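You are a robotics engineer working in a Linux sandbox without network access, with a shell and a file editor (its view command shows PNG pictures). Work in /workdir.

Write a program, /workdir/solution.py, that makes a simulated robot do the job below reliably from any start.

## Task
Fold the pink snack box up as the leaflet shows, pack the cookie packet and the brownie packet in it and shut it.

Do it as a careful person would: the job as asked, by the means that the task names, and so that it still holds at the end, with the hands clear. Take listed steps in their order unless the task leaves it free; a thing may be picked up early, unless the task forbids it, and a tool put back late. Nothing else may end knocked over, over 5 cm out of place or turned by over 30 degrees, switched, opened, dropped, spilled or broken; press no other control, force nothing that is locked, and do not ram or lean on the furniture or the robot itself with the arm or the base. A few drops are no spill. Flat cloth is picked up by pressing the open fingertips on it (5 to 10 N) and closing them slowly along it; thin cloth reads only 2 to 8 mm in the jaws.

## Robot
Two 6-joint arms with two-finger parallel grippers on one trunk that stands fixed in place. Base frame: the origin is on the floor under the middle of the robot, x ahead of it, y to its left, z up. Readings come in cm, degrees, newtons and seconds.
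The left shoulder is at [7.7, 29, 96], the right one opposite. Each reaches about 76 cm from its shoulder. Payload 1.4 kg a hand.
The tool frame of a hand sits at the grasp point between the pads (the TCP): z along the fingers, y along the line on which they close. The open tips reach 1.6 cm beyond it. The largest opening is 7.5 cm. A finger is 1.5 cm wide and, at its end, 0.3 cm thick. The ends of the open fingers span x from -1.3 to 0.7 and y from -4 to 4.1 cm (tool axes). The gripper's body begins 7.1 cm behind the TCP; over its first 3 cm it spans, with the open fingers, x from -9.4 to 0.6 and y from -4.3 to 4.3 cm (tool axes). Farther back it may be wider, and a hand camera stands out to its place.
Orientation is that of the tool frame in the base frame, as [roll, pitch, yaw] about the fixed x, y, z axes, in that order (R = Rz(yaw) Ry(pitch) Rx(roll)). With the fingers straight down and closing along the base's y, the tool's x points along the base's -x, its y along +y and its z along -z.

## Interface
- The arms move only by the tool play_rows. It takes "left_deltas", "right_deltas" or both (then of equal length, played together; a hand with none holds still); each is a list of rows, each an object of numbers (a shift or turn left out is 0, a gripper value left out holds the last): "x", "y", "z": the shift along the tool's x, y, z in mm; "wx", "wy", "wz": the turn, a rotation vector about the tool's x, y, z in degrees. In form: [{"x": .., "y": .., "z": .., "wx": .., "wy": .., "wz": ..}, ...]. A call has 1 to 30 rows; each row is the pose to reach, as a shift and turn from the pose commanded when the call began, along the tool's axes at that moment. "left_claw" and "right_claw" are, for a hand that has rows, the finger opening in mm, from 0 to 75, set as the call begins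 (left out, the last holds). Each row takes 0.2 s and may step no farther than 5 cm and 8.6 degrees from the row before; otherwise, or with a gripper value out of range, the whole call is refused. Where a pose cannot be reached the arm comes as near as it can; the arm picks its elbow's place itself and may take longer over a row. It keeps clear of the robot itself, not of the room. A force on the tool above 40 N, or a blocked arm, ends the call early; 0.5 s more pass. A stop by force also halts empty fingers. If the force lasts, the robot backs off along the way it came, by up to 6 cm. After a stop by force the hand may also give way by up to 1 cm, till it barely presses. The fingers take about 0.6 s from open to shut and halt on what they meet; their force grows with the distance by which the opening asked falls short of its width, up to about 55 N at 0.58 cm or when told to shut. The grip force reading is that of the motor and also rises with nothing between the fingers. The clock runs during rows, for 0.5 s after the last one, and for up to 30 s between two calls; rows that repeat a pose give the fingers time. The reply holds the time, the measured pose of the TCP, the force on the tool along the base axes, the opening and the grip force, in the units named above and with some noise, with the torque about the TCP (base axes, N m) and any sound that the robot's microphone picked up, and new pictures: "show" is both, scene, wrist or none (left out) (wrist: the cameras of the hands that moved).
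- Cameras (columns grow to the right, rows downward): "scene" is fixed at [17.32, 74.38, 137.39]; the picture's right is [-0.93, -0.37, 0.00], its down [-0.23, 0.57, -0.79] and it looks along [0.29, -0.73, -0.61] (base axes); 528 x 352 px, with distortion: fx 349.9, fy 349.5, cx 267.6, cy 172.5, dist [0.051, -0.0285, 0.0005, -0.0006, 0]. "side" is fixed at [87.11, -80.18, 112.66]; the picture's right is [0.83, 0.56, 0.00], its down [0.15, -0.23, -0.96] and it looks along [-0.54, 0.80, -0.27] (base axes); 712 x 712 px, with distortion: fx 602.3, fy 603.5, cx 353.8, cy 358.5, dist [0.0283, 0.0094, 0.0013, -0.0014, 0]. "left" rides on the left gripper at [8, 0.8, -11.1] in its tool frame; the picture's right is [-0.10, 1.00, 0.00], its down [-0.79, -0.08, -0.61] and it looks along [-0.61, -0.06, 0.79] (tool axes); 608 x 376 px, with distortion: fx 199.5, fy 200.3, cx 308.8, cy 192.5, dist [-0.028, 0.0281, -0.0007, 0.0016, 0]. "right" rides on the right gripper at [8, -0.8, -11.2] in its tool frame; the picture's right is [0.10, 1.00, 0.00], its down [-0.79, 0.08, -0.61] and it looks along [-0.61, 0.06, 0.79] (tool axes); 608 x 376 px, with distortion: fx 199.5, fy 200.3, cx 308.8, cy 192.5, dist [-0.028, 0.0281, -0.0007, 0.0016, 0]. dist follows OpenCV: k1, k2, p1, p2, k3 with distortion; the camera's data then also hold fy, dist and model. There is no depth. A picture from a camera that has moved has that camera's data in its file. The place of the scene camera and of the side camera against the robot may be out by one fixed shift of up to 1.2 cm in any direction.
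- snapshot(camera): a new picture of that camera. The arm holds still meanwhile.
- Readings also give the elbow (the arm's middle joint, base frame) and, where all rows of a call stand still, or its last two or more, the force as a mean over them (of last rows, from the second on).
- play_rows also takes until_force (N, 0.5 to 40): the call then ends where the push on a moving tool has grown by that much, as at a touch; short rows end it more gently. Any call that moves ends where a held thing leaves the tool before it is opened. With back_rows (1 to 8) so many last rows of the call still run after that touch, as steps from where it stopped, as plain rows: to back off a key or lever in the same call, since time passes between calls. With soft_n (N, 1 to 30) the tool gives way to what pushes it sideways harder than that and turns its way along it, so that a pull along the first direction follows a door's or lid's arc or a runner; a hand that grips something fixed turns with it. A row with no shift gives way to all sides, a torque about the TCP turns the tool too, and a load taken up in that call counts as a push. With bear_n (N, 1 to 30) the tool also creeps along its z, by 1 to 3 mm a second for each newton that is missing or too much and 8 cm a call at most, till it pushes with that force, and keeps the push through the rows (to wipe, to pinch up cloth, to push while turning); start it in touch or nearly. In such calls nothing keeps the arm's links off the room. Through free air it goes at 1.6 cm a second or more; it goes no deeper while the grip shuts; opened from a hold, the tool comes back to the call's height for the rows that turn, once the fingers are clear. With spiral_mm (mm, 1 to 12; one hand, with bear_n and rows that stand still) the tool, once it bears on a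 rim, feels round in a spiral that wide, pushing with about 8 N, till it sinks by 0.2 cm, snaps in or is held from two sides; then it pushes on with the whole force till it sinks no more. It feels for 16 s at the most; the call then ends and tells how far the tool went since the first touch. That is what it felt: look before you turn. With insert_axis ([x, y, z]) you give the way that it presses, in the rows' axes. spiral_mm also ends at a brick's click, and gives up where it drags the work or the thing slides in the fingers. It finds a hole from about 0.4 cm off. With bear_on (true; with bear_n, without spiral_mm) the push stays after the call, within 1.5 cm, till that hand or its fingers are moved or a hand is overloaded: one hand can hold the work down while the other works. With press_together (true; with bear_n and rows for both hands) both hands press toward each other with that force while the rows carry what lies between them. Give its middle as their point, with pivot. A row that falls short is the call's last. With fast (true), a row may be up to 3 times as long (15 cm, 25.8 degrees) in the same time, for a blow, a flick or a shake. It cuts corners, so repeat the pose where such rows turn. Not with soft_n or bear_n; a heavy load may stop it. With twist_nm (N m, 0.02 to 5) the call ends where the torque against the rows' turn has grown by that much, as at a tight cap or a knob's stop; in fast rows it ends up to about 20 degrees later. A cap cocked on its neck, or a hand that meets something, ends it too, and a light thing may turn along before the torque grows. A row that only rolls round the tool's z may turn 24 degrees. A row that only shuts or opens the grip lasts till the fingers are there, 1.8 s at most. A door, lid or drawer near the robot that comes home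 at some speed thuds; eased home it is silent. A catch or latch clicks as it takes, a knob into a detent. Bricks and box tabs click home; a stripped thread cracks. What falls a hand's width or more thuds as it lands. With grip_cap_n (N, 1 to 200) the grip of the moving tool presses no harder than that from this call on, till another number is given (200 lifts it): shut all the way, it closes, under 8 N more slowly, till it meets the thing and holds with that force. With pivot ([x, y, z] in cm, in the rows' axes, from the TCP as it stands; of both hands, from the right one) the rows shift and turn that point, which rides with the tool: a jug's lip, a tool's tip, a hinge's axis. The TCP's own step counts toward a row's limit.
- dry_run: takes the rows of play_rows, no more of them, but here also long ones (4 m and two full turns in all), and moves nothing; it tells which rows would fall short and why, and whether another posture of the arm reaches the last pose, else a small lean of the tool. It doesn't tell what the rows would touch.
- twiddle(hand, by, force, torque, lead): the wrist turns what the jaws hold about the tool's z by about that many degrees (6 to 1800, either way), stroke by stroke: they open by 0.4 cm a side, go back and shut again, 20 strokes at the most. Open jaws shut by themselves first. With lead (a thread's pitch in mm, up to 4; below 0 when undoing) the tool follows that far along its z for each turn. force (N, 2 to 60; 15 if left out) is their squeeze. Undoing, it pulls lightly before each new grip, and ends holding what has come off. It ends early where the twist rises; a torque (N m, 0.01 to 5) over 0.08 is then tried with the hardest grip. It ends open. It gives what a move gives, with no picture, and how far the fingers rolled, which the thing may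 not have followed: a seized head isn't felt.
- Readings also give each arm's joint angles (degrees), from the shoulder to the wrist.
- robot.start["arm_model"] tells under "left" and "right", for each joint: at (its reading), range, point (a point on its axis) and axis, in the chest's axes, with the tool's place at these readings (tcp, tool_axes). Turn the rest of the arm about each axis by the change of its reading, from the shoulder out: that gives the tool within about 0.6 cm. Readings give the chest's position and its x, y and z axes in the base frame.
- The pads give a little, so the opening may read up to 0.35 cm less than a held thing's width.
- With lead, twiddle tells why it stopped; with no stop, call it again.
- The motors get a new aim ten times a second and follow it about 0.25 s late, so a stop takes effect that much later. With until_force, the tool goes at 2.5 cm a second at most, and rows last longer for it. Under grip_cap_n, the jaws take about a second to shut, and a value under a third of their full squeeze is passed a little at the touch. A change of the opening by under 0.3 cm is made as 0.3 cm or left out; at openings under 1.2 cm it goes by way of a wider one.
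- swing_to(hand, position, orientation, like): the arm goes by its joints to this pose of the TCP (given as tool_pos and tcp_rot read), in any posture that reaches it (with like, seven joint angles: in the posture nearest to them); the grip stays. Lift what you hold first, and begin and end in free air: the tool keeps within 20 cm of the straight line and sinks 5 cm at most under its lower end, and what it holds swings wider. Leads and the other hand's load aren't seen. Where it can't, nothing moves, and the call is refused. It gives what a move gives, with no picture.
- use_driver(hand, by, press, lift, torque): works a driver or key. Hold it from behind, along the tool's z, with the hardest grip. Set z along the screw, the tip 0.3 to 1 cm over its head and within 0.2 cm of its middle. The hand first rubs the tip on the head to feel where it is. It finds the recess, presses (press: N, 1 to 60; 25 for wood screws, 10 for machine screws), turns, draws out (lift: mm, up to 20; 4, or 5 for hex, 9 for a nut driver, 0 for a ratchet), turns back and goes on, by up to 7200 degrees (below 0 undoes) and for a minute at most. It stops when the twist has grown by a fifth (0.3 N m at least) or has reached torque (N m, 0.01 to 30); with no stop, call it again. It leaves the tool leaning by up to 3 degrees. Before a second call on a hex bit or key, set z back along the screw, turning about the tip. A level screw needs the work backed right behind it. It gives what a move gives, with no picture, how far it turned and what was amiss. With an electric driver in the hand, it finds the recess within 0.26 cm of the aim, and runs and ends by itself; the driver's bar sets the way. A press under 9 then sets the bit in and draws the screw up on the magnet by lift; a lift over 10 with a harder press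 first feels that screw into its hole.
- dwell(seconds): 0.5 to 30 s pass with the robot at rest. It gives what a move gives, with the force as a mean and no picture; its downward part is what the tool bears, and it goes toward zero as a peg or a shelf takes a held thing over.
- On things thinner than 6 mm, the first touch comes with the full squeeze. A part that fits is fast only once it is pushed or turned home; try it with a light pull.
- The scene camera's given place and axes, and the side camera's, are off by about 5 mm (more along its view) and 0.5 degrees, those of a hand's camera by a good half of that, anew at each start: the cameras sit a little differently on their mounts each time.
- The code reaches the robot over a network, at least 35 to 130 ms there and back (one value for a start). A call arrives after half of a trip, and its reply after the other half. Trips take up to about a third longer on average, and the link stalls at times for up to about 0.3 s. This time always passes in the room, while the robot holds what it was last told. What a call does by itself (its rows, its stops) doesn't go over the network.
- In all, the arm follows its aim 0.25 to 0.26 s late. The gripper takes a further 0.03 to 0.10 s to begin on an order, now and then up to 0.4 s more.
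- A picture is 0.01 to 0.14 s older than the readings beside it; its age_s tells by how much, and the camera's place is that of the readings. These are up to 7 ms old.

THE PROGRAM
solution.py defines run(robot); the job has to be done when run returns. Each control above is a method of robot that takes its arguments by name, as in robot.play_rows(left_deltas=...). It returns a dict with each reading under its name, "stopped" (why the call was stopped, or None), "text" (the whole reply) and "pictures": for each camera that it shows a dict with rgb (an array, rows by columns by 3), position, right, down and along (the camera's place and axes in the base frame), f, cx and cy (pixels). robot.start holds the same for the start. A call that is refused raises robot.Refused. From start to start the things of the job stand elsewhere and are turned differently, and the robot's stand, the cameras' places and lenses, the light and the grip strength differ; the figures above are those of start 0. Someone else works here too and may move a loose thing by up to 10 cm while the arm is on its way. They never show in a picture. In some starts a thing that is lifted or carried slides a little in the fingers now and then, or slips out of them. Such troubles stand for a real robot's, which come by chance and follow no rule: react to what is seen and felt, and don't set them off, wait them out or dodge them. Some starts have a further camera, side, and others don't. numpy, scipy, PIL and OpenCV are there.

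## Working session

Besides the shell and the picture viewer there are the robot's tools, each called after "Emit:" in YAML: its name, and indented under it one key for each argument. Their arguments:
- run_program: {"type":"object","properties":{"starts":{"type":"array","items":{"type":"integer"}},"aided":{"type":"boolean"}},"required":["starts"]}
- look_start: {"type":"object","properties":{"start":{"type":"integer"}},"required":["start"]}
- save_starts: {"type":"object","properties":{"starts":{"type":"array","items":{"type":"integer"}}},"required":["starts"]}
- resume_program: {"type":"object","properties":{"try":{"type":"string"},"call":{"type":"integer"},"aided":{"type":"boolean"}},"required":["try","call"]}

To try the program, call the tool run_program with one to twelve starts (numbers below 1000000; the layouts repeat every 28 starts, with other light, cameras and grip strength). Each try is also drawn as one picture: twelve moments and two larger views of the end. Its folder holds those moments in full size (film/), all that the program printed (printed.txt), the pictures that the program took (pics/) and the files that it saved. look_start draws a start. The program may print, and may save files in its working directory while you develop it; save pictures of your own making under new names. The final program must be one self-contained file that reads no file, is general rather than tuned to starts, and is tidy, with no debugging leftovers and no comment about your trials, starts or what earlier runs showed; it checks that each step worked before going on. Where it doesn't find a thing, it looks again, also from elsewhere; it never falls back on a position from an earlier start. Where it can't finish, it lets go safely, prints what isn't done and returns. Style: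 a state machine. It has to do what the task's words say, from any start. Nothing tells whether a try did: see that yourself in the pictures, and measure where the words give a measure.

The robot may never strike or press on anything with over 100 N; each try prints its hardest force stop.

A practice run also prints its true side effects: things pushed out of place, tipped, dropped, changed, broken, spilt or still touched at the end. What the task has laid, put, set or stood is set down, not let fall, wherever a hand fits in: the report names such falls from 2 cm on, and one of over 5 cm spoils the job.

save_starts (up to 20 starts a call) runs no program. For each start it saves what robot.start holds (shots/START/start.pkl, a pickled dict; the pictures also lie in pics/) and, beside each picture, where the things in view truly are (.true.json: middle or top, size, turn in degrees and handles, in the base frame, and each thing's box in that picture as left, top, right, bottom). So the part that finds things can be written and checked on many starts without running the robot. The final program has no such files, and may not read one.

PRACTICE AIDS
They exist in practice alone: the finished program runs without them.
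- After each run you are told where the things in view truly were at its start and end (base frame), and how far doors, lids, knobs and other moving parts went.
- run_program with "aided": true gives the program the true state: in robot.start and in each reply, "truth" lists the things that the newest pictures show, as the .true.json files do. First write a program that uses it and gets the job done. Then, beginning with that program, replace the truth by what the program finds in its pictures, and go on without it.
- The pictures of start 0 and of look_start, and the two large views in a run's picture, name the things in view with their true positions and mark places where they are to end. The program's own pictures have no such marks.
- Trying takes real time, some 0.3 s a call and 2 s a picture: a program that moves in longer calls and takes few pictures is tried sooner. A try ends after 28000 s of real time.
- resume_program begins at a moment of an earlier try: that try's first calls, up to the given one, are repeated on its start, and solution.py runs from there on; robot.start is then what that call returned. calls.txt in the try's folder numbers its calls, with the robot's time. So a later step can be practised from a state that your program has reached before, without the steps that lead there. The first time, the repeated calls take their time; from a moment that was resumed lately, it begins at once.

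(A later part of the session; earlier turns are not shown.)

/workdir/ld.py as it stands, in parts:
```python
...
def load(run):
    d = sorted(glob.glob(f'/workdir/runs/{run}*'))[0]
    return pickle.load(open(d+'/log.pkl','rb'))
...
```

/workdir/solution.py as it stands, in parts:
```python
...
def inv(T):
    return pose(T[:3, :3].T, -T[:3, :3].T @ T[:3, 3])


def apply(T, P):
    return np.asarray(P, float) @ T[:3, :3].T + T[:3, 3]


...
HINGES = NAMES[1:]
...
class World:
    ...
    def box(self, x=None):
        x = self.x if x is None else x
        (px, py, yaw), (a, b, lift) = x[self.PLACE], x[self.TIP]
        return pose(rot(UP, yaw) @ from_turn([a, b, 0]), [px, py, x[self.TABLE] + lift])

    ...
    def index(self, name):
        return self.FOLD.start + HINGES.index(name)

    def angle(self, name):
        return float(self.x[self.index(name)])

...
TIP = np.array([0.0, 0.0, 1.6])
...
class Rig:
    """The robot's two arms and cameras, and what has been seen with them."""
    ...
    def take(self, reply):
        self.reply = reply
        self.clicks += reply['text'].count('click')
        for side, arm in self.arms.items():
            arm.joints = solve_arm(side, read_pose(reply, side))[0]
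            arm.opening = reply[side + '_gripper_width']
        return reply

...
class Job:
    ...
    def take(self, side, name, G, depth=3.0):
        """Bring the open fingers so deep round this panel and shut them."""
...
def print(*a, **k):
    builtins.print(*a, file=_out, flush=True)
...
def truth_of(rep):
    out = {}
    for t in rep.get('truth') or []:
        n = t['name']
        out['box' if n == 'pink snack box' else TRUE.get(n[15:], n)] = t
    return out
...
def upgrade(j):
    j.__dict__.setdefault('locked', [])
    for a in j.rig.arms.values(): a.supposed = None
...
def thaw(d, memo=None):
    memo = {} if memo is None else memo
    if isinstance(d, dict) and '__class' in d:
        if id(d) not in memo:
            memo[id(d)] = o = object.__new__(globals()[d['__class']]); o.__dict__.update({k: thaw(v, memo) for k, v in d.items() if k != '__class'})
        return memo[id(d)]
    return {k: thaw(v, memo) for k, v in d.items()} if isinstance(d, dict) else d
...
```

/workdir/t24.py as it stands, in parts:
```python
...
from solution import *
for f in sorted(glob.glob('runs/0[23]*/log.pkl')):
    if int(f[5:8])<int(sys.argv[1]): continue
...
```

```bash
cd /workdir; for s in 49 38 31 43 30 53 29; do echo "--- $s"; sed -n '/-> hand_over/,/-> square_back/p' runs/035_start$s/out.txt | grep -v 'round\|shut\|^way' | cut -c1-150 | head -14; done
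```

```text
--- 49
== 125 t366 c178 -> hand_over F=88 B=79 efL=94 ebL=94 tL=-1 iL=1 co=48.5,-13.7,77.6,-103 br=46.4,-22.2,77.6,-103 box=38.1,13.2,-87
127 look  l 0.90 n166 d 0.5,-0.3,-1.4  
131 look  l 0.94 n99 d 0.4,-0.4,-1.5  
== 135 t382 c180 -> fold_ears F=88 B=79 wR=1 efL=94 ebL=94 tL=-1 iL=1 co=48.5,-13.7,77.6,-103 br=46.4,-22.2,77.6,-103 box=38.1,13.2,-87
 plan fold_ear r cost 8.2 worst 0/30 2.7 strain 0.0 ball 60 gap -0.1 other [ 22  73  47  59 125  93]
room [ 39  13 -88] 2.4 [  38    9 -100] 0.5
138 carried l -5.3,-5.6,4.2 F 0,-1,-1 w 0.25 F=86 B=80 iL=0 box=38.5,9.6,-98,t1,z76.2
140 look  l 0.95 n105 d 0.2,-0.4,-0.9  
142 look  r 0.77 n129 d 0.4,-0.4,-0.6  
144 swept r 4.8,5.4,3.0 F 1,-1,1 w 0.0 F=87 B=82 ebR=2 box=38.5,9.6,-98
148 look  r 0.70 n151 d 0.5,-0.3,-0.2 ebR=44/2 
148 rest r 12.9,3.4,12.9 F -1,0,-2 w 0.0 
150 look  r 0.86 n101 d 0.6,-0.3,-0.3 ebR=44/2 
152 swept r 4.3,5.4,3.4 F 1,-1,1 w 0.0 ebR=-3 box=38.5,9.5,-98
--- 38
== 133 t390 c132 -> hand_over F=89 B=76 efL=94 ebL=92 co=29.6,-11.6,77.6,53 br=35.0,-4.6,77.6,53 box=39.2,24.0,-84
135 look  l 0.81 n156 d -1.5,0.7,1.2  
139 look  l 0.79 n113 d -1.6,0.6,1.1  
== 143 t407 c134 -> fold_ears F=89 B=76 wR=1 efL=94 ebL=92 co=29.6,-11.6,77.6,53 br=35.0,-4.6,77.6,53 box=39.2,23.9,-84
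 plan fold_ear r cost 17.4 worst 0/28 12.1 strain 2.3 ball 56 gap -1.5 wingR [  42   76   34   46  117 -106]
room [ 38  25 -83] 13.7 [ 53   7 -88] 70.5 [  37   25 -100] 7.9 [ 49  18 -84] 186.2 [ 54  -2 -92] 16.5 [ 44  26 -92] 14.6 [ 44  21 -72] 286.6 [ 49  10
146 carried l -5.4,-5.6,4.3 F 0,-1,-1 w 0.24 F=88 box=39.7,25.0,-97,t1,z76.2
148 look  l 0.83 n109 d -2.0,0.6,0.9  
150 look  r 0.88 n138 d -1.7,1.1,1.8  
152 swept r 5.0,5.4,2.5 F 1,-1,1 w 0.0 F=89 B=77 ebR=1 box=39.6,25.0,-97
156 look  r 0.74 n189 d -1.6,1.1,1.8 ebR=46/1 
156 rest r 12.7,3.2,13.5 F -1,0,-3 w 0.0 
158 look  r 0.78 n186 d -1.5,1.0,1.6 ebR=45/1 
160 swept r 4.9,5.3,2.6 F 0,-0,1 w 0.0 ebR=-2 box=39.5,25.0,-97
--- 31
== 124 t374 c167 -> hand_over F=89 B=80 efL=94 ebL=90 co=43.6,-22.0,77.6,174 br=34.8,-21.1,77.6,174 box=40.9,8.4,-107
126 look  l 0.88 n156 d -1.3,0.7,1.0 ebR=-20 
131 look  l 0.90 n92 d -1.3,0.5,1.1  
== 135 t392 c168 -> fold_ears F=89 B=80 wR=1 efL=94 ebL=90 co=43.6,-22.0,77.6,174 br=34.8,-21.1,77.6,174 box=40.9,8.4,-107
137 look  r 0.94 n130 d -1.1,0.8,1.7  
139 swept r 4.6,5.1,2.7 F 2,-1,1 w 0.0 B=81 ebR=2
143 look  r 0.73 n189 d -0.9,0.9,1.8 ebR=32/2 wR=8/1 
143 rest r 12.7,3.7,12.9 F -1,-0,-2 w 0.0 
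145 look  r 0.88 n139 d -0.8,0.7,1.7 ebR=32/2 efL=91/94 
147 swept r 4.4,5.2,3.2 F 1,-1,0 w 0.0 ebR=-3
151 look  r 0.79 n190 d -0.9,0.8,1.8 ebR=104/-3 
151 rest r 11.6,-0.8,11.8 F 0,0,-1 w 0.0 
153 look  r 0.76 n195 d -0.9,0.8,1.6 ebR=103 
155 swept r 5.2,-4.5,1.9 F -1,-1,0 w 0.0 efR=160 box=40.9,8.4,-106
--- 43
== 123 t365 c167 -> hand_over F=89 B=81 efL=90 ebL=90 co=44.5,-20.7,77.6,40 br=51.3,-15.1,77.6,40 box=41.2,8.8,-107
125 look  l 0.86 n151 d 0.2,-0.9,-1.6 ebR=-23 
130 look  l 0.95 n65 d 0.1,-1.0,-1.6  
== 134 t384 c169 -> fold_ears F=89 B=81 wR=1 efL=90 ebL=90 co=44.5,-20.7,77.6,40 br=51.3,-15.1,77.6,40 box=41.2,8.8,-107
136 look  r 0.89 n129 d 0.2,-0.9,-1.4  
138 swept r 4.7,5.2,3.1 F 1,0,0 w 0.0 B=82 lid=0 ebR=2 box=41.3,8.8,-107
142 look  r 0.78 n185 d 0.1,-0.7,-0.9 ebR=68/2 
142 rest r 13.0,4.3,12.6 F -0,-0,-1 w 0.0 
144 look  r 0.78 n99 d 0.2,-0.7,-0.8 ebR=69/2 
146 swept r 4.6,5.2,3.1 F 0,-0,0 w 0.0 
150 look  r 0.81 n156 d 0.3,-0.8,-1.1 ebR=137/2 
150 rest r 13.2,-0.7,10.6 F 2,-1,2 w 0.0 
152 look  r 0.78 n148 d 0.3,-0.8,-1.1 ebR=137 
154 swept r 4.7,-3.7,2.5 F -1,-1,-1 w 0.0 efR=151
--- 30
== 126 t388 c190 -> hand_over F=89 B=78 ebR=-18 efL=94 ebL=90 co=51.4,-16.8,77.6,-30 br=59.3,-21.2,77.6,-34 box=44.8,9.5,-99
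128 look  l 0.81 n147 d -1.7,-0.8,-1.5  
133 look  l 0.91 n82 d -1.7,-0.9,-1.4  
== 137 t405 c192 -> fold_ears F=90 B=78 ebR=-18 efL=94 ebL=90 co=51.4,-16.8,77.6,-30 br=59.3,-21.2,77.6,-34 box=44.8,9.5,-99
139 look  r 0.95 n139 d -0.7,-0.4,-1.0 efL=91/94 
141 swept r 7.0,8.3,2.4 F 6,-11,5 w 0.0 F=91 B=68 lid=1 ebR=-12 wR=69 oL=1 box=45.9,11.3,-91
145 look  r 0.80 n118 d -1.8,-0.8,-1.0 ebR=78/-14 efL=91/94 
145 rest r 13.2,4.6,12.8 F -1,0,-1 w 0.0 B=90 lid=0 ebR=-14 wR=34 box=44.8,10.4,-98
147 look  r 0.81 n163 d -1.7,-0.7,-1.4 ebR=78/-14 efL=91/94 
149 swept r 4.7,4.6,2.5 F 1,-1,1 w 0.0 F=90
153 look  r 0.72 n221 d -1.4,-0.9,-1.9 ebR=69/-14 efL=91/94 
153 rest r 14.5,1.9,11.1 F -0,-0,-0 w 0.0 
SETBACK fold_ears an ear does not stay folded in
== 154 t471 c223 -> take_stock F=90 B=90 ebR=-14 wR=34 efL=94 ebL=90 oL=1 co=51.4,-16.8,77.6,-30 br=59.3,-21.2,77.6,-34 box=44.8,10.3,-98
--- 53
== 126 t352 c114 -> hand_over F=89 B=74 efL=92 ebL=94 iL=1 co=60.1,-20.4,77.6,-130 br=54.5,-27.2,77.6,-130 box=40.9,7.9,-97
128 look  l 0.86 n156 d 0.6,-0.5,-1.6 wR=17 
134 look  l 0.85 n112 d 0.6,-0.6,-1.9 wR=18 
== 138 t371 c117 -> fold_ears F=90 B=74 wR=22 efL=92 ebL=94 iL=1 co=60.1,-20.4,77.6,-130 br=54.5,-27.2,77.6,-130 box=41.0,7.9,-97
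140 look  r 0.91 n175 d 0.8,-0.7,-1.5  
142 swept r 4.7,5.3,3.1 F -0,0,-0 w 0.0 B=80 ebR=14
146 look  r 0.76 n175 d 0.9,-0.6,-1.3 ebR=43/10 
146 rest r 13.0,3.4,13.0 F -1,0,-2 w 0.0 ebR=10
148 look  r 0.84 n106 d 0.9,-0.7,-1.5 ebR=43/10 
150 swept r 4.8,5.0,3.0 F -0,1,-1 w 0.0 B=77 ebR=151 ebL=93 box=41.4,8.2,-94
154 look  r 0.93 n181 d 0.8,-0.8,-1.1  
154 rest r 11.2,-1.9,11.7 F -0,1,-1 w 0.0 ebR=87 box=41.4,8.2,-95
156 look  r 0.88 n154 d 0.8,-0.8,-1.1  
158 swept r 4.7,-4.2,2.5 F -1,-1,-1 w 0.0 efR=158 box=41.4,8.1,-95
--- 29
== 131 t388 c179 -> hand_over F=88 B=80 efR=1 efL=96 ebL=94 tL=-1 wL=-1 co=49.4,-10.4,77.6,112 br=46.2,-2.2,77.6,112 box=37.6,22.5,-87
 plan plan_grip l cost 1.2 worst 0/3 1.2 strain 0.0 ball 61 gap 0.4 other [  7  11 140  30  55  96]
133 look  l 0.95 n162 d -0.0,-0.4,-1.2 ebR=-29 
137 look  l 0.88 n117 d -0.0,-0.4,-1.2 ebR=-29 
== 141 t405 c181 -> fold_ears F=88 B=80 efR=1 wR=1 efL=96 ebL=94 tL=-1 co=49.4,-10.4,77.6,112 br=46.2,-2.2,77.6,112 box=37.6,22.5,-87
 plan fold_ear r cost 9.0 worst 0/30 4.4 strain 0.2 ball 61 gap -0.5 wingR [ 35  74  40  49 138 -98]
room [ 38  22 -88] 4.2 [  38   21 -104] 2.5 [ 43  24 -92] 14.1 [ 38  23 -76] 47.9 [  38   21 -104] 2.5 [ 37  32 -88] 15.7 [ 47  25 -80] 340.6 [  39   
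144 carried l -5.2,-5.3,4.6 F 0,-0,-2 w 0.23 F=84 B=82 tL=0 box=39.3,21.3,-103,t2,z76.4
146 look  l 0.67 n116 d -0.5,-0.2,-1.3 ebR=-29 
148 look  r 0.83 n131 d -0.4,-0.2,-1.0  
150 swept r 4.7,5.0,2.6 F 1,-0,1 w 0.0 F=86 B=84 ebR=3 box=39.1,21.3,-103
154 look  r 0.70 n186 d -0.0,-0.4,-0.7 ebR=80/3 
154 rest r 12.7,3.2,12.7 F -1,0,-1 w 0.0 
156 look  r 0.75 n153 d -0.1,-0.4,-0.8 ebR=80 
```

```bash
cd /workdir; cat mont.py; ls runs/035_start49/*.jpg | tr '\n' ' ' | sed 's/runs\/035_start49\///g'; python3 mont.py 2 608 runs/035_start49/o142_right.jpg runs/035_start49/o148_right.jpg runs/035_start49/o150_right.jpg runs/035_start49/o156_right.jpg; for s in 49 31 53 30 28 34; do echo "--- $s"; sed -n '/-> set_back/,/-> take_front/p' runs/035_start$s/out.txt | cut -c1-150 | tail -5; done
```

```text
import sys, numpy as np
from PIL import Image, ImageDraw
def mont(files,cols,out='v/a.png',w=None):
    ims=[Image.open(f).convert('RGB') if isinstance(f,str) else Image.fromarray(f) for f in files]
    w=w or ims[0].width
    ims=[i.resize((w,int(i.height*w/i.width)),Image.LANCZOS) for i in ims]
    h=max(i.height for i in ims); rows=-(-len(ims)//cols)
    M=Image.new('RGB',(w*cols,h*rows))
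    for k,i in enumerate(ims):
        if isinstance(files[k],str): ImageDraw.Draw(i).text((3,3),files[k].split('/')[-1],fill=(255,255,0))
        M.paste(i,(k%cols*w,k//cols*h))
    M.save(out)
if __name__=='__main__':
    mont(sys.argv[3:],int(sys.argv[1]),w=int(sys.argv[2]))
o000_scene.jpg o005_right.jpg o007_right.jpg o009_right.jpg o012_left.jpg o014_left.jpg o016_left.jpg o021_left.jpg o026_left.jpg o039_left.jpg o043_left.jpg o047_left.jpg o050_left.jpg o060_left.jpg o070_left.jpg o074_left.jpg o081_left.jpg o092_right.jpg o095_right.jpg o102_left.jpg o102_right.jpg o108_right.jpg o110_left.jpg o116_left.jpg o118_left.jpg o124_left.jpg o127_left.jpg o131_left.jpg o140_left.jpg o142_right.jpg o148_right.jpg o150_right.jpg o156_right.jpg o158_right.jpg o164_right.jpg o166_right.jpg o172_right.jpg o179_right.jpg o211_scene.jpg o213_right.jpg o216_left.jpg o221_right.jpg o228_left.jpg o228_right.jpg o231_left.jpg o235_left.jpg o245_right.jpg o277_scene.jpg o279_right.jpg o282_left.jpg o287_right.jpg o294_left.jpg o294_right.jpg s018_brownie.jpg s018_cookie.jpg --- 49
84 press l -15.8,1.5,0.2 F 0,-0,-14 w 0.0 oL=0
87 half r 5.4,2.9,4.1 F -0,-3,-4 w 0.0 B=130 lid=2 oR=0 iL=1
89 held r 5.5,1.6,2.0 F -1,-1,-16 w 0.0 B=154 lid=1 ebR=-49 efL=53 ebL=-51
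92 look  r 0.91 n188 d 0.6,-0.1,-0.8 B=92 
== 93 t271 c90 -> take_front tuck=-1 ebR=-25 wR=1 efL=53 ebL=-26 tL=-1 iL=1 co=48.5,-13.7,77.6,-103 br=46.4,-22.2,77.6,-103 box=39.1,10.5,-103
--- 31
88 press l -15.7,1.2,-0.3 F 0,0,-12 w 0.0 oL=0
91 half r 5.5,3.2,3.4 F 1,-3,-3 w 0.0 B=125 oR=0 wR=1 box=40.6,8.4,-108
93 held r 5.5,2.1,1.6 F -0,-1,-15 w 0.0 B=153 ebR=-45 ebL=-45
96 look  r 0.92 n188 d -0.7,0.7,0.7  
== 97 t286 c92 -> take_front B=90 tuck=-1 ebR=-22 wR=1 efL=54 ebL=-22 tL=-1 iL=1 co=43.6,-22.0,77.6,174 br=34.8,-21.1,77.6,174 box=40.6,8.4,-108
--- 53
90 press l -15.7,1.4,0.1 F -0,-0,-14 w 0.0 
93 half r 5.5,2.8,3.4 F 1,-2,-3 w 0.0 B=131 lid=2 iL=1
95 held r 5.5,2.1,2.1 F -1,-2,-16 w 0.0 B=149 ebR=-30 ebL=-30
98 look  r 0.97 n189 d 0.7,-0.8,-1.4 ebR=-13 wR=9/22 
== 99 t278 c90 -> take_front F=30 B=88 tuck=-1 wR=22 efL=56 ebL=-14 tL=-1 iL=1 co=60.1,-20.4,77.6,-130 br=54.5,-27.2,77.6,-130 box=40.4,7.9,-98
--- 30
 plan set_back r cost 4.2 worst 0/18 1.4 strain 0.0 ball 44 gap -0.0 wingR [ 16  68  47  33 130  44]
93 half r 5.4,2.8,4.0 F 0,-2,-4 w 0.0 B=136 lid=2 ebR=-1 ebL=-1
95 held r 5.7,1.6,2.3 F -2,-1,-16 w 0.0 B=151 ebR=-40 ebL=-40
98 look  r 0.97 n195 d -1.5,-0.6,-0.2 ebR=-17 
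== 99 t303 c113 -> take_front F=35 B=90 tuck=-1 wR=1 efL=59 ebL=-18 iL=1 co=51.4,-16.8,77.6,-30 br=59.3,-21.2,77.6,-34 box=44.6,9.5,-101
--- 28
86 press l -15.7,1.5,0.1 F 0,-0,-14 w 0.0 tuck=-1 oL=0
89 half r 5.7,2.7,3.8 F 0,-2,-3 w 0.0 B=135 lid=2 ebR=-1 wR=4
91 held r 5.9,1.6,1.6 F -1,-1,-15 w 0.0 B=160 lid=1 ebR=-70 efL=38 ebL=-71 wL=-1 box=39.1,9.9,-104
94 look  r 0.86 n165 d 1.2,-0.2,0.6 ebR=-34 ebL=-22/-36 
== 95 t281 c91 -> take_front F=35 B=95 tuck=-1 wR=4 efL=44 ebL=-36 tL=-1 iL=1 wL=-1 co=48.1,-19.8,77.6,12 br=56.7,-17.9,77.6,12 box=39.2,9.9,-104
--- 34
87 press l -16.0,1.6,0.1 F 1,0,-14 w 0.0 oL=0
90 half r 5.3,2.6,3.7 F 1,-2,-3 w 0.0 B=137 ebR=-3 wR=1 ebL=-2
92 held r 4.4,1.6,1.8 F 1,-0,-14 w 0.0 B=157 lid=0 ebR=-59 efL=47 ebL=-59 wL=-1
95 look  r 0.92 n192 d 0.2,0.7,1.4 ebR=-29/-32 
== 96 t285 c89 -> take_front B=93 tuck=-1 ebR=-32 oR=2 wR=1 efL=45 ebL=-32 iL=1 wL=-1 co=41.9,-5.6,77.6,-39 br=48.7,-11.2,77.6,-39 box=40.2,19.0,-104
```

View /workdir/v/a.png

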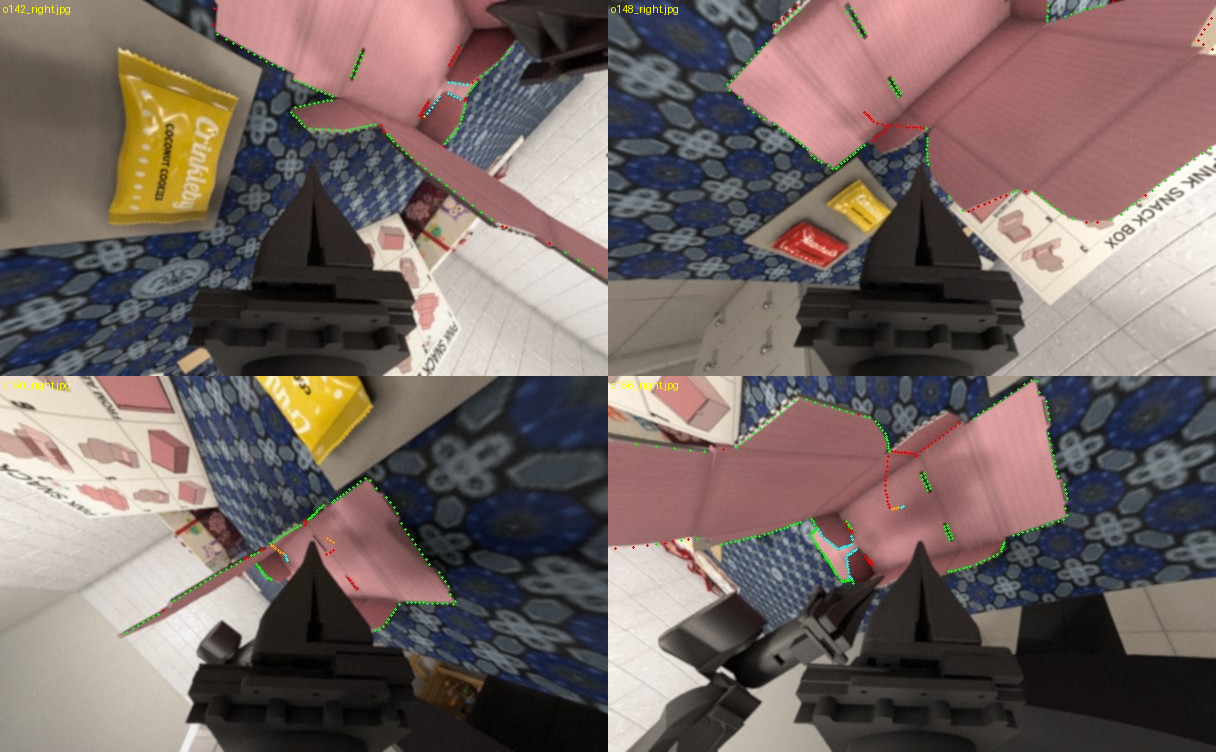

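```bash
cd /workdir; cat > replay.py <<'EOF'
import pickle, glob, sys, os, numpy as np
import solution as S
from solution import *
class End(Exception): pass
class Replay:
    def __init__(s, log, n, last=10**9): s.log, s.n, s.last = {e['n']: e for e in log}, n, last; s.calls = []
    def __getattr__(s, name):
        if name.startswith('__'): raise AttributeError(name)
        def f(**k):
            if s.n >= s.last: raise End()
            s.n += 1; e = s.log[s.n]; s.calls.append((s.n, name, k))
            if e['call'] != name: print('MISMATCH', s.n, name, e['call']); raise End()
            return e
        return f
def load(run, n, last=10**9):
    d = glob.glob(f'runs/{run}*')[0]; log = pickle.load(open(d + '/log.pkl', 'rb'))
    state, n, j = pickle.load(open(glob.glob(f'{d}/ck_{n:03d}_*.pkl')[-1], 'rb')); j = thaw(j); upgrade(j)
    j.rig.robot = r = Replay(log, n, last); j.rig.take([e for e in log if e['n'] <= n and 'time' in e][-1])
    return j, state, r
def play(j, state):
    try:
        while state: state = getattr(j, state)()
    except End: pass
def true_x(j, e):
    t = truth_of(e); x = j.world.x.copy()
    for k in HINGES:
        if k in t: x[j.world.index(k)] = t[k]['now']
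    return x
EOF
cat > t25.py <<'EOF'
from replay import *
j, state, r = load(sys.argv[1], int(sys.argv[2]), int(sys.argv[3]))
mv = Rig.move
def move(g, paths, *a, **k):
    if 'right' in paths and isinstance(paths['right'], list) and g.robot.n >= int(sys.argv[3]) - 1:
        B = inv(g.world.box())
        print('est', {n: round(g.world.angle(n)) for n in ('back', 'ear_bR', 'wingR', 'lid')})
        for p in paths['right'][::2]:
            T = B @ p.T; print('tip', apply(T, TIP).round(1), 'z', T[:3, 2].round(2), 'x', T[:3, 0].round(2), 'F', (B[:3, :3] @ p.force).round(1))
    return mv(g, paths, *a, **k)
Rig.move = move
play(j, state)
EOF
python3 t25.py 035_start31 135 139; python3 t25.py 035_start53 138 142 | head -9;  python3 t25.py 035_start53 138 150 | head -9; for s in 28 34 36 41 44; do echo "--- $s"; sed -n '/-> hand_over/,/-> square_back/p' runs/035_start$s/out.txt | grep 'swept\|rest' | cut -c1-150 | head -4; done
```

```text
est {'back': 80, 'ear_bR': -21, 'wingR': 1, 'lid': 0}
tip [11.  10.4  1.6] z [-0.55 -0.18 -0.82] x [-0.12 -0.95  0.29] F [ 0.7 -1.   0.2]
tip [11.9  9.5  1.7] z [-0.55 -0.1  -0.83] x [-0.1  -0.98  0.19] F [ 0.4 -1.1  0.2]
tip [12.6  8.4  1.9] z [-0.56 -0.02 -0.83] x [-0.08 -0.99  0.08] F [ 0.2 -1.2  0.2]
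tip [12.9  7.2  2.1] z [-0.57  0.06 -0.82] x [-0.1 -1.   0. ] F [-0.1 -1.2  0.2]
tip [12.9  6.   2.3] z [-0.56  0.13 -0.82] x [-0.23 -0.97  0.  ] F [-0.4 -1.1  0.2]
tip [12.6  4.9  2.5] z [-0.53  0.21 -0.82] x [-0.36 -0.93  0.  ] F [-0.7 -1.   0.2]
tip [12.   3.9  2.7] z [-0.51  0.3  -0.8 ] x [-0.44 -0.9  -0.06] F [-0.9 -0.8  0.1]
tip [11.2  3.1  2.8] z [-0.51  0.42 -0.75] x [-0.43 -0.88 -0.2 ] F [-1.1 -0.6  0.1]
tip [10.3  2.6  2.9] z [-0.51  0.53 -0.68] x [-0.43 -0.84 -0.33] F [-1.2 -0.3  0.1]
tip [9.2 2.3 3. ] z [-0.54  0.6  -0.6 ] x [-0.44 -0.8  -0.4 ] F [-1.2 -0.   0. ]
tip [8.  2.3 3. ] z [-0.57  0.63 -0.52] x [-0.47 -0.77 -0.43] F [-1.2  0.3 -0. ]
tip [6.9 2.6 2.9] z [-0.6   0.67 -0.44] x [-0.5  -0.74 -0.45] F [-1.1  0.5 -0.1]
tip [5.9 3.1 2.8] z [-0.61  0.67 -0.42] x [-0.59 -0.74 -0.33] F [-0.9  0.8 -0.1]
tip [5.2 3.8 2.7] z [-0.61  0.67 -0.42] x [-0.68 -0.72 -0.17] F [-0.7  1.  -0.2]
tip [4.6 4.6 2.6] z [-0.61  0.67 -0.42] x [-0.74 -0.67  0.  ] F [-0.4  1.1 -0.2]
est {'back': 74, 'ear_bR': -13, 'wingR': 21, 'lid': 1}
tip [11.5 10.1  1.2] z [-0.55 -0.18 -0.82] x [ 0.31 -0.95 -0.  ] F [ 0.6 -1.   0.3]
tip [12.3  9.   1.6] z [-0.55 -0.18 -0.82] x [ 0.15 -0.98  0.11] F [ 0.3 -1.1  0.3]
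tip [12.8  7.8  1.9] z [-0.55 -0.18 -0.82] x [-0.01 -0.98  0.22] F [ 0.  -1.2  0.3]
tip [12.9  6.6  2.2] z [-0.55 -0.15 -0.82] x [-0.16 -0.94  0.29] F [-0.3 -1.1  0.3]
tip [12.7  5.5  2.5] z [-0.57 -0.07 -0.82] x [-0.29 -0.91  0.29] F [-0.5 -1.   0.3]
tip [12.2  4.6  2.8] z [-0.57  0.01 -0.82] x [-0.42 -0.86  0.29] F [-0.8 -0.9  0.2]
tip [11.6  3.8  3. ] z [-0.6   0.11 -0.79] x [-0.46 -0.86  0.23] F [-1.  -0.7  0.2]
tip [10.7  3.1  3.2] z [-0.64  0.22 -0.73] x [-0.45 -0.89  0.12] F [-1.1 -0.4  0.1]
est {'back': 79, 'ear_bR': 43, 'wingR': 21, 'lid': 1}
tip [13.3  6.3  2.3] z [-0.69  0.34 -0.64] x [ 0.67  0.64 -0.38] F [-0.6 -1.   0.2]
tip [12.6  4.7  2.6] z [-0.69  0.34 -0.64] x [ 0.67  0.64 -0.38] F [-0.8 -0.9  0.2]
tip [11.8  3.6  2.8] z [-0.69  0.34 -0.64] x [ 0.67  0.64 -0.38] F [-1.  -0.7  0.1]
tip [10.7  2.8  2.9] z [-0.69  0.34 -0.64] x [ 0.67  0.64 -0.38] F [-1.1 -0.4  0.1]
tip [9.6 2.4 3. ] z [-0.69  0.34 -0.64] x [ 0.67  0.64 -0.38] F [-1.2 -0.1  0. ]
tip [8.5 2.3 3. ] z [-0.69  0.34 -0.64] x [ 0.67  0.64 -0.38] F [-1.2  0.1 -0. ]
tip [7.4 2.4 3. ] z [-0.69  0.34 -0.64] x [ 0.67  0.64 -0.38] F [-1.1  0.4 -0.1]
tip [6.4 2.8 2.9] z [-0.66  0.39 -0.64] x [ 0.72  0.58 -0.38] F [-1.   0.7 -0.1]
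--- 28
146 swept r 5.1,4.6,2.5 F -4,3,-2 w 0.0 F=88 B=81 ebR=157 box=38.0,7.2,-96
150 rest r 13.1,3.3,12.8 F -2,0,-2 w 0.0 B=78 ebR=91
154 swept r 4.8,-4.1,2.5 F -1,-1,-1 w 0.0 efR=157 box=38.0,7.1,-96
158 rest r 13.5,-3.3,11.7 F -1,-0,-1 w 0.0 efR=92
--- 34
137 swept r 4.8,4.9,2.5 F 1,-0,2 w 0.0 ebR=160 tR=4 iR=3 efL=136 oL=1 co=42.1,-5.7,77.6,-41 box=40.8,18.9,-102
141 rest r 12.8,3.1,12.8 F -0,0,-1 w 0.0 B=79 ebR=93 efL=135 box=40.9,18.9,-102
145 swept r 4.4,-3.4,3.2 F -0,-1,-2 w 0.0 efR=156 oR=3 tR=2 iR=2 co=42.2,-5.8,77.6,-43 br=48.8,-11.4,77.6,-40 box=41.0,18.9,-101
149 rest r 11.1,-8.0,11.5 F 0,0,-1 w 0.0 efR=91 oR=4 efL=134 box=41.0,18.8,-101
--- 36
176 swept r 5.1,5.0,2.4 F -1,1,0 w 0.0 F=86 ebR=163 box=46.0,17.4,-100
180 rest r 12.5,3.4,13.2 F -1,0,-2 w 0.0 B=79 ebR=94
184 swept r 4.4,-4.1,3.0 F -0,-1,-1 w 0.0 F=87 efR=159 ebL=94
188 rest r 13.3,-3.0,12.4 F -2,-0,-2 w 0.0 efR=93
--- 41
177 swept r 4.9,4.9,2.4 F -0,1,1 w 0.0 F=86 B=82 ebR=160 ebL=94 box=50.7,17.4,-108
181 rest r 11.8,-0.6,12.3 F -0,0,-1 w 0.0 B=80 ebR=93
185 swept r 4.6,-4.1,2.3 F 1,-1,1 w 0.0 F=87 efR=160
189 rest r 14.6,-3.8,11.1 F -1,0,-1 w 0.0 efR=94
--- 44
157 swept r 4.9,5.2,2.7 F -1,1,-0 w 0.0 B=82 lid=0 ebR=3
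161 rest r 12.8,3.5,12.3 F -0,-0,-0 w 0.0 
165 swept r 4.6,4.9,2.7 F 0,1,0 w 0.0 B=80 ebR=164 efL=94 box=38.1,23.1,-107
169 rest r 11.5,-1.0,11.8 F 0,0,-0 w 0.0 ebR=96 box=38.1,23.1,-106Traceback (most recent call last):
  File "/workdir/t25.py", line 12, in <module>
    play(j, state)
    ~~~~^^^^^^^^^^
  File "/workdir/replay.py", line 22, in play
    while state: state = getattr(j, state)()
                         ~~~~~~~~~~~~~~~~~^^
  File "/workdir/solution.py", line 1903, in fold_ears
    self.fold_ear(side, ear, 158, 4)
    ~~~~~~~~~~~~~^^^^^^^^^^^^^^^^^^^
  File "/workdir/solution.py", line 1885, in fold_ear
    rig.move({side: steps(first, top)}, speed=6, turn=40)
    ~~~~~~~~^^^^^^^^^^^^^^^^^^^^^^^^^^^^^^^^^^^^^^^^^^^^^
  File "/workdir/t25.py", line 9, in move
    T = B @ p.T; print('tip', apply(T, TIP).round(1), 'z', T[:3, 2].round(2), 'x', T[:3, 0].round(2), 'F', (B[:3, :3] @ p.force).round(1))
                 ~~~~~^^^^^^^^^^^^^^^^^^^^^^^^^^^^^^^^^^^^^^^^^^^^^^^^^^^^^^^^^^^^^^^^^^^^^^^^^^^^^^^^^^^^^^^^^^^^^^^^^^^^^^^^^^^^^^^^^^^^
  File "/workdir/solution.py", line 2502, in print
    builtins.print(*a, file=_out, flush=True)
    ~~~~~~~~~~~~~~^^^^^^^^^^^^^^^^^^^^^^^^^^^
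BrokenPipeError: [Errno 32] Broken pipe
Exception ignored on flushing sys.stdout:
BrokenPipeError: [Errno 32] Broken pipe
Traceback (most recent call last):
  File "/workdir/t25.py", line 12, in <module>
    play(j, state)
    ~~~~^^^^^^^^^^
  File "/workdir/replay.py", line 22, in play
    while state: state = getattr(j, state)()
                         ~~~~~~~~~~~~~~~~~^^
  File "/workdir/solution.py", line 1903, in fold_ears
    self.fold_ear(side, ear, 158, 4)
    ~~~~~~~~~~~~~^^^^^^^^^^^^^^^^^^^
  File "/workdir/solution.py", line 1885, in fold_ear
    rig.move({side: steps(first, top)}, speed=6, turn=40)
    ~~~~~~~~^^^^^^^^^^^^^^^^^^^^^^^^^^^^^^^^^^^^^^^^^^^^^
  File "/workdir/t25.py", line 9, in move
    T = B @ p.T; print('tip', apply(T, TIP).round(1), 'z', T[:3, 2].round(2), 'x', T[:3, 0].round(2), 'F', (B[:3, :3] @ p.force).round(1))
                 ~~~~~^^^^^^^^^^^^^^^^^^^^^^^^^^^^^^^^^^^^^^^^^^^^^^^^^^^^^^^^^^^^^^^^^^^^^^^^^^^^^^^^^^^^^^^^^^^^^^^^^^^^^^^^^^^^^^^^^^^^
  File "/workdir/solution.py", line 2502, in print
    builtins.print(*a, file=_out, flush=True)
    ~~~~~~~~~~~~~~^^^^^^^^^^^^^^^^^^^^^^^^^^^
BrokenPipeError: [Errno 32] Broken pipe
Exception ignored on flushing sys.stdout:
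BrokenPipeError: [Errno 32] Broken pipe
```

```bash
cd /workdir; sed -i 's/\[::2\]/[:14:3]/' t25.py; for a in "28 146" "34 137" "36 176" "41 177" "44 157" "44 165" "49 144" "30 141"; do set -- $a; n=$(ls runs/035_start$1/ck_*fold_ears.pkl | sed 's/.*ck_//; s/_.*//' | awk -v m=$2 '$1<m' | tail -1); echo "== $a"; python3 t25.py 035_start$1 $((10#$n)) $2 2>&1 | grep '^tip\|^est' | tail -6; done
```

```text
== 28 146
est {'back': 83, 'ear_bR': -35, 'wingR': 5, 'lid': 1}
tip [ 9.9 10.9  1.7] z [-0.34  0.   -0.94] x [-0. -1. -0.] F [ 0.9 -0.8  0.1]
tip [11.4 10.1  1.8] z [-0.46  0.02 -0.89] x [-0.03 -1.   -0.  ] F [ 0.6 -1.   0.1]
tip [12.6  8.5  2. ] z [-0.57  0.04 -0.82] x [-0.07 -1.   -0.  ] F [ 0.2 -1.2  0.1]
tip [12.9  6.5  2.2] z [-0.55  0.15 -0.82] x [-0.26 -0.97 -0.  ] F [-0.3 -1.2  0.1]
tip [12.6  4.8  2.5] z [-0.52  0.25 -0.82] x [-0.44 -0.9  -0.  ] F [-0.7 -1.   0.1]
== 34 137
est {'back': 83, 'ear_bR': -30, 'wingR': 2, 'lid': 0}
tip [10.2 10.8  1.7] z [-0.73 -0.24 -0.64] x [ 0.31 -0.95 -0.  ] F [ 0.8 -0.9  0.1]
tip [12.   9.2  1.9] z [-0.64 -0.21 -0.74] x [ 0.31 -0.95 -0.  ] F [ 0.5 -1.1  0.1]
tip [12.8  7.5  2.1] z [-0.55 -0.17 -0.82] x [ 0.3  -0.96 -0.  ] F [ 0.1 -1.2  0.1]
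tip [12.8  5.8  2.3] z [-0.57 -0.06 -0.82] x [ 0.1  -0.99 -0.  ] F [-0.4 -1.1  0.1]
tip [12.3  4.3  2.5] z [-0.57  0.07 -0.82] x [-0.12 -0.99  0.  ] F [-0.8 -0.9  0.1]
== 36 176
est {'back': 79, 'ear_bR': -27, 'wingR': 15, 'lid': 0}
tip [ 9.9 11.5  1.3] z [-0.24  0.24 -0.94] x [-0.71 -0.71 -0.  ] F [ 0.8 -0.9  0.2]
tip [11.8 10.   1.6] z [-0.43  0.17 -0.88] x [-0.4  -0.91  0.02] F [ 0.4 -1.1  0.2]
tip [12.8  7.9  2. ] z [-0.57  0.05 -0.82] x [-0.08 -1.   -0.  ] F [-0.  -1.2  0.2]
tip [12.9  6.   2.3] z [-0.55  0.16 -0.82] x [-0.28 -0.96 -0.  ] F [-0.4 -1.1  0.2]
tip [12.3  4.4  2.7] z [-0.51  0.27 -0.82] x [-0.46 -0.89 -0.  ] F [-0.8 -0.9  0.2]
== 41 177
est {'back': 80, 'ear_bR': -28, 'wingR': 1, 'lid': 0}
tip [10.1 11.   1.5] z [-0.73 -0.24 -0.64] x [ 0.37  0.65 -0.66] F [ 0.8 -0.9  0.2]
tip [11.9  9.5  1.7] z [-0.73 -0.24 -0.64] x [ 0.37  0.65 -0.66] F [ 0.5 -1.1  0.2]
tip [12.8  7.9  2. ] z [-0.72 -0.23 -0.65] x [ 0.38  0.66 -0.65] F [ 0.  -1.2  0.2]
tip [13.   6.3  2.3] z [-0.65 -0.09 -0.76] x [ 0.44  0.77 -0.47] F [-0.4 -1.1  0.2]
tip [12.6  4.7  2.6] z [-0.57  0.06 -0.82] x [ 0.49  0.82 -0.29] F [-0.8 -0.9  0.2]
== 44 157
est {'back': 81, 'ear_bR': -28, 'wingR': 1, 'lid': 1}
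tip [10.4 10.7  1.6] z [-0.55 -0.18 -0.82] x [ 0.31 -0.95 -0.  ] F [ 0.8 -0.9  0.1]
tip [12.1  9.1  1.8] z [-0.55 -0.18 -0.82] x [ 0.31 -0.95 -0.  ] F [ 0.4 -1.1  0.2]
tip [12.8  7.5  2.1] z [-0.55 -0.17 -0.82] x [ 0.3  -0.96 -0.  ] F [ 0.  -1.2  0.2]
tip [12.8  5.8  2.4] z [-0.57 -0.06 -0.82] x [ 0.1  -0.99 -0.  ] F [-0.4 -1.1  0.2]
tip [12.3  4.3  2.6] z [-0.57  0.08 -0.81] x [-0.1  -1.   -0.03] F [-0.8 -0.9  0.1]
== 44 165
est {'back': 82, 'ear_bR': 4, 'wingR': 2, 'lid': 1}
tip [12.4  8.8  1.9] z [-0.73 -0.24 -0.64] x [ 0.04  0.92 -0.38] F [ 0.2 -1.2  0.2]
tip [13.   7.1  2.2] z [-0.66 -0.11 -0.74] x [ 0.06  0.98 -0.2 ] F [-0.2 -1.2  0.2]
tip [12.9  5.5  2.4] z [-0.58  0.03 -0.81] x [ 0.07  1.   -0.02] F [-0.6 -1.   0.1]
tip [11.9  3.7  2.6] z [-0.57  0.04 -0.82] x [0.07 1.   0.  ] F [-0.9 -0.8  0.1]
tip [10.5  2.6  2.8] z [-0.57  0.04 -0.82] x [0.07 1.   0.  ] F [-1.1 -0.4  0.1]
== 49 144
est {'back': 80, 'ear_bR': -24, 'wingR': 1, 'lid': 0}
tip [10.7 10.6  1.5] z [-0.55 -0.18 -0.82] x [ 0.31 -0.95  0.  ] F [ 0.8 -0.9  0.2]
tip [12.2  9.   1.8] z [-0.55 -0.18 -0.82] x [ 0.31 -0.95  0.  ] F [ 0.4 -1.1  0.2]
tip [12.8  7.3  2.1] z [-0.55 -0.17 -0.82] x [ 0.3  -0.96  0.  ] F [-0.  -1.2  0.2]
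tip [12.8  5.7  2.4] z [-0.57 -0.06 -0.82] x [ 0.1  -0.99 -0.  ] F [-0.5 -1.1  0.2]
tip [12.2  4.2  2.7] z [-0.57  0.06 -0.82] x [-0.13 -0.99  0.02] F [-0.8 -0.9  0.2]
== 30 141
est {'back': 78, 'ear_bR': -18, 'wingR': 2, 'lid': 1}
tip [11.2 10.3  1.5] z [-0.55 -0.18 -0.82] x [-0.12 -0.95  0.29] F [ 0.6 -1.   0.2]
tip [12.4  8.9  1.8] z [-0.56 -0.06 -0.83] x [-0.09 -0.99  0.14] F [ 0.2 -1.2  0.2]
tip [12.9  7.   2.1] z [-0.57  0.06 -0.82] x [-0.1 -1.  -0. ] F [-0.2 -1.2  0.2]
tip [12.7  5.4  2.5] z [-0.55  0.17 -0.82] x [-0.3  -0.95  0.  ] F [-0.6 -1.   0.2]
tip [11.9  3.9  2.8] z [-0.5   0.28 -0.82] x [-0.49 -0.87  0.  ] F [-0.9 -0.8  0.2]
```

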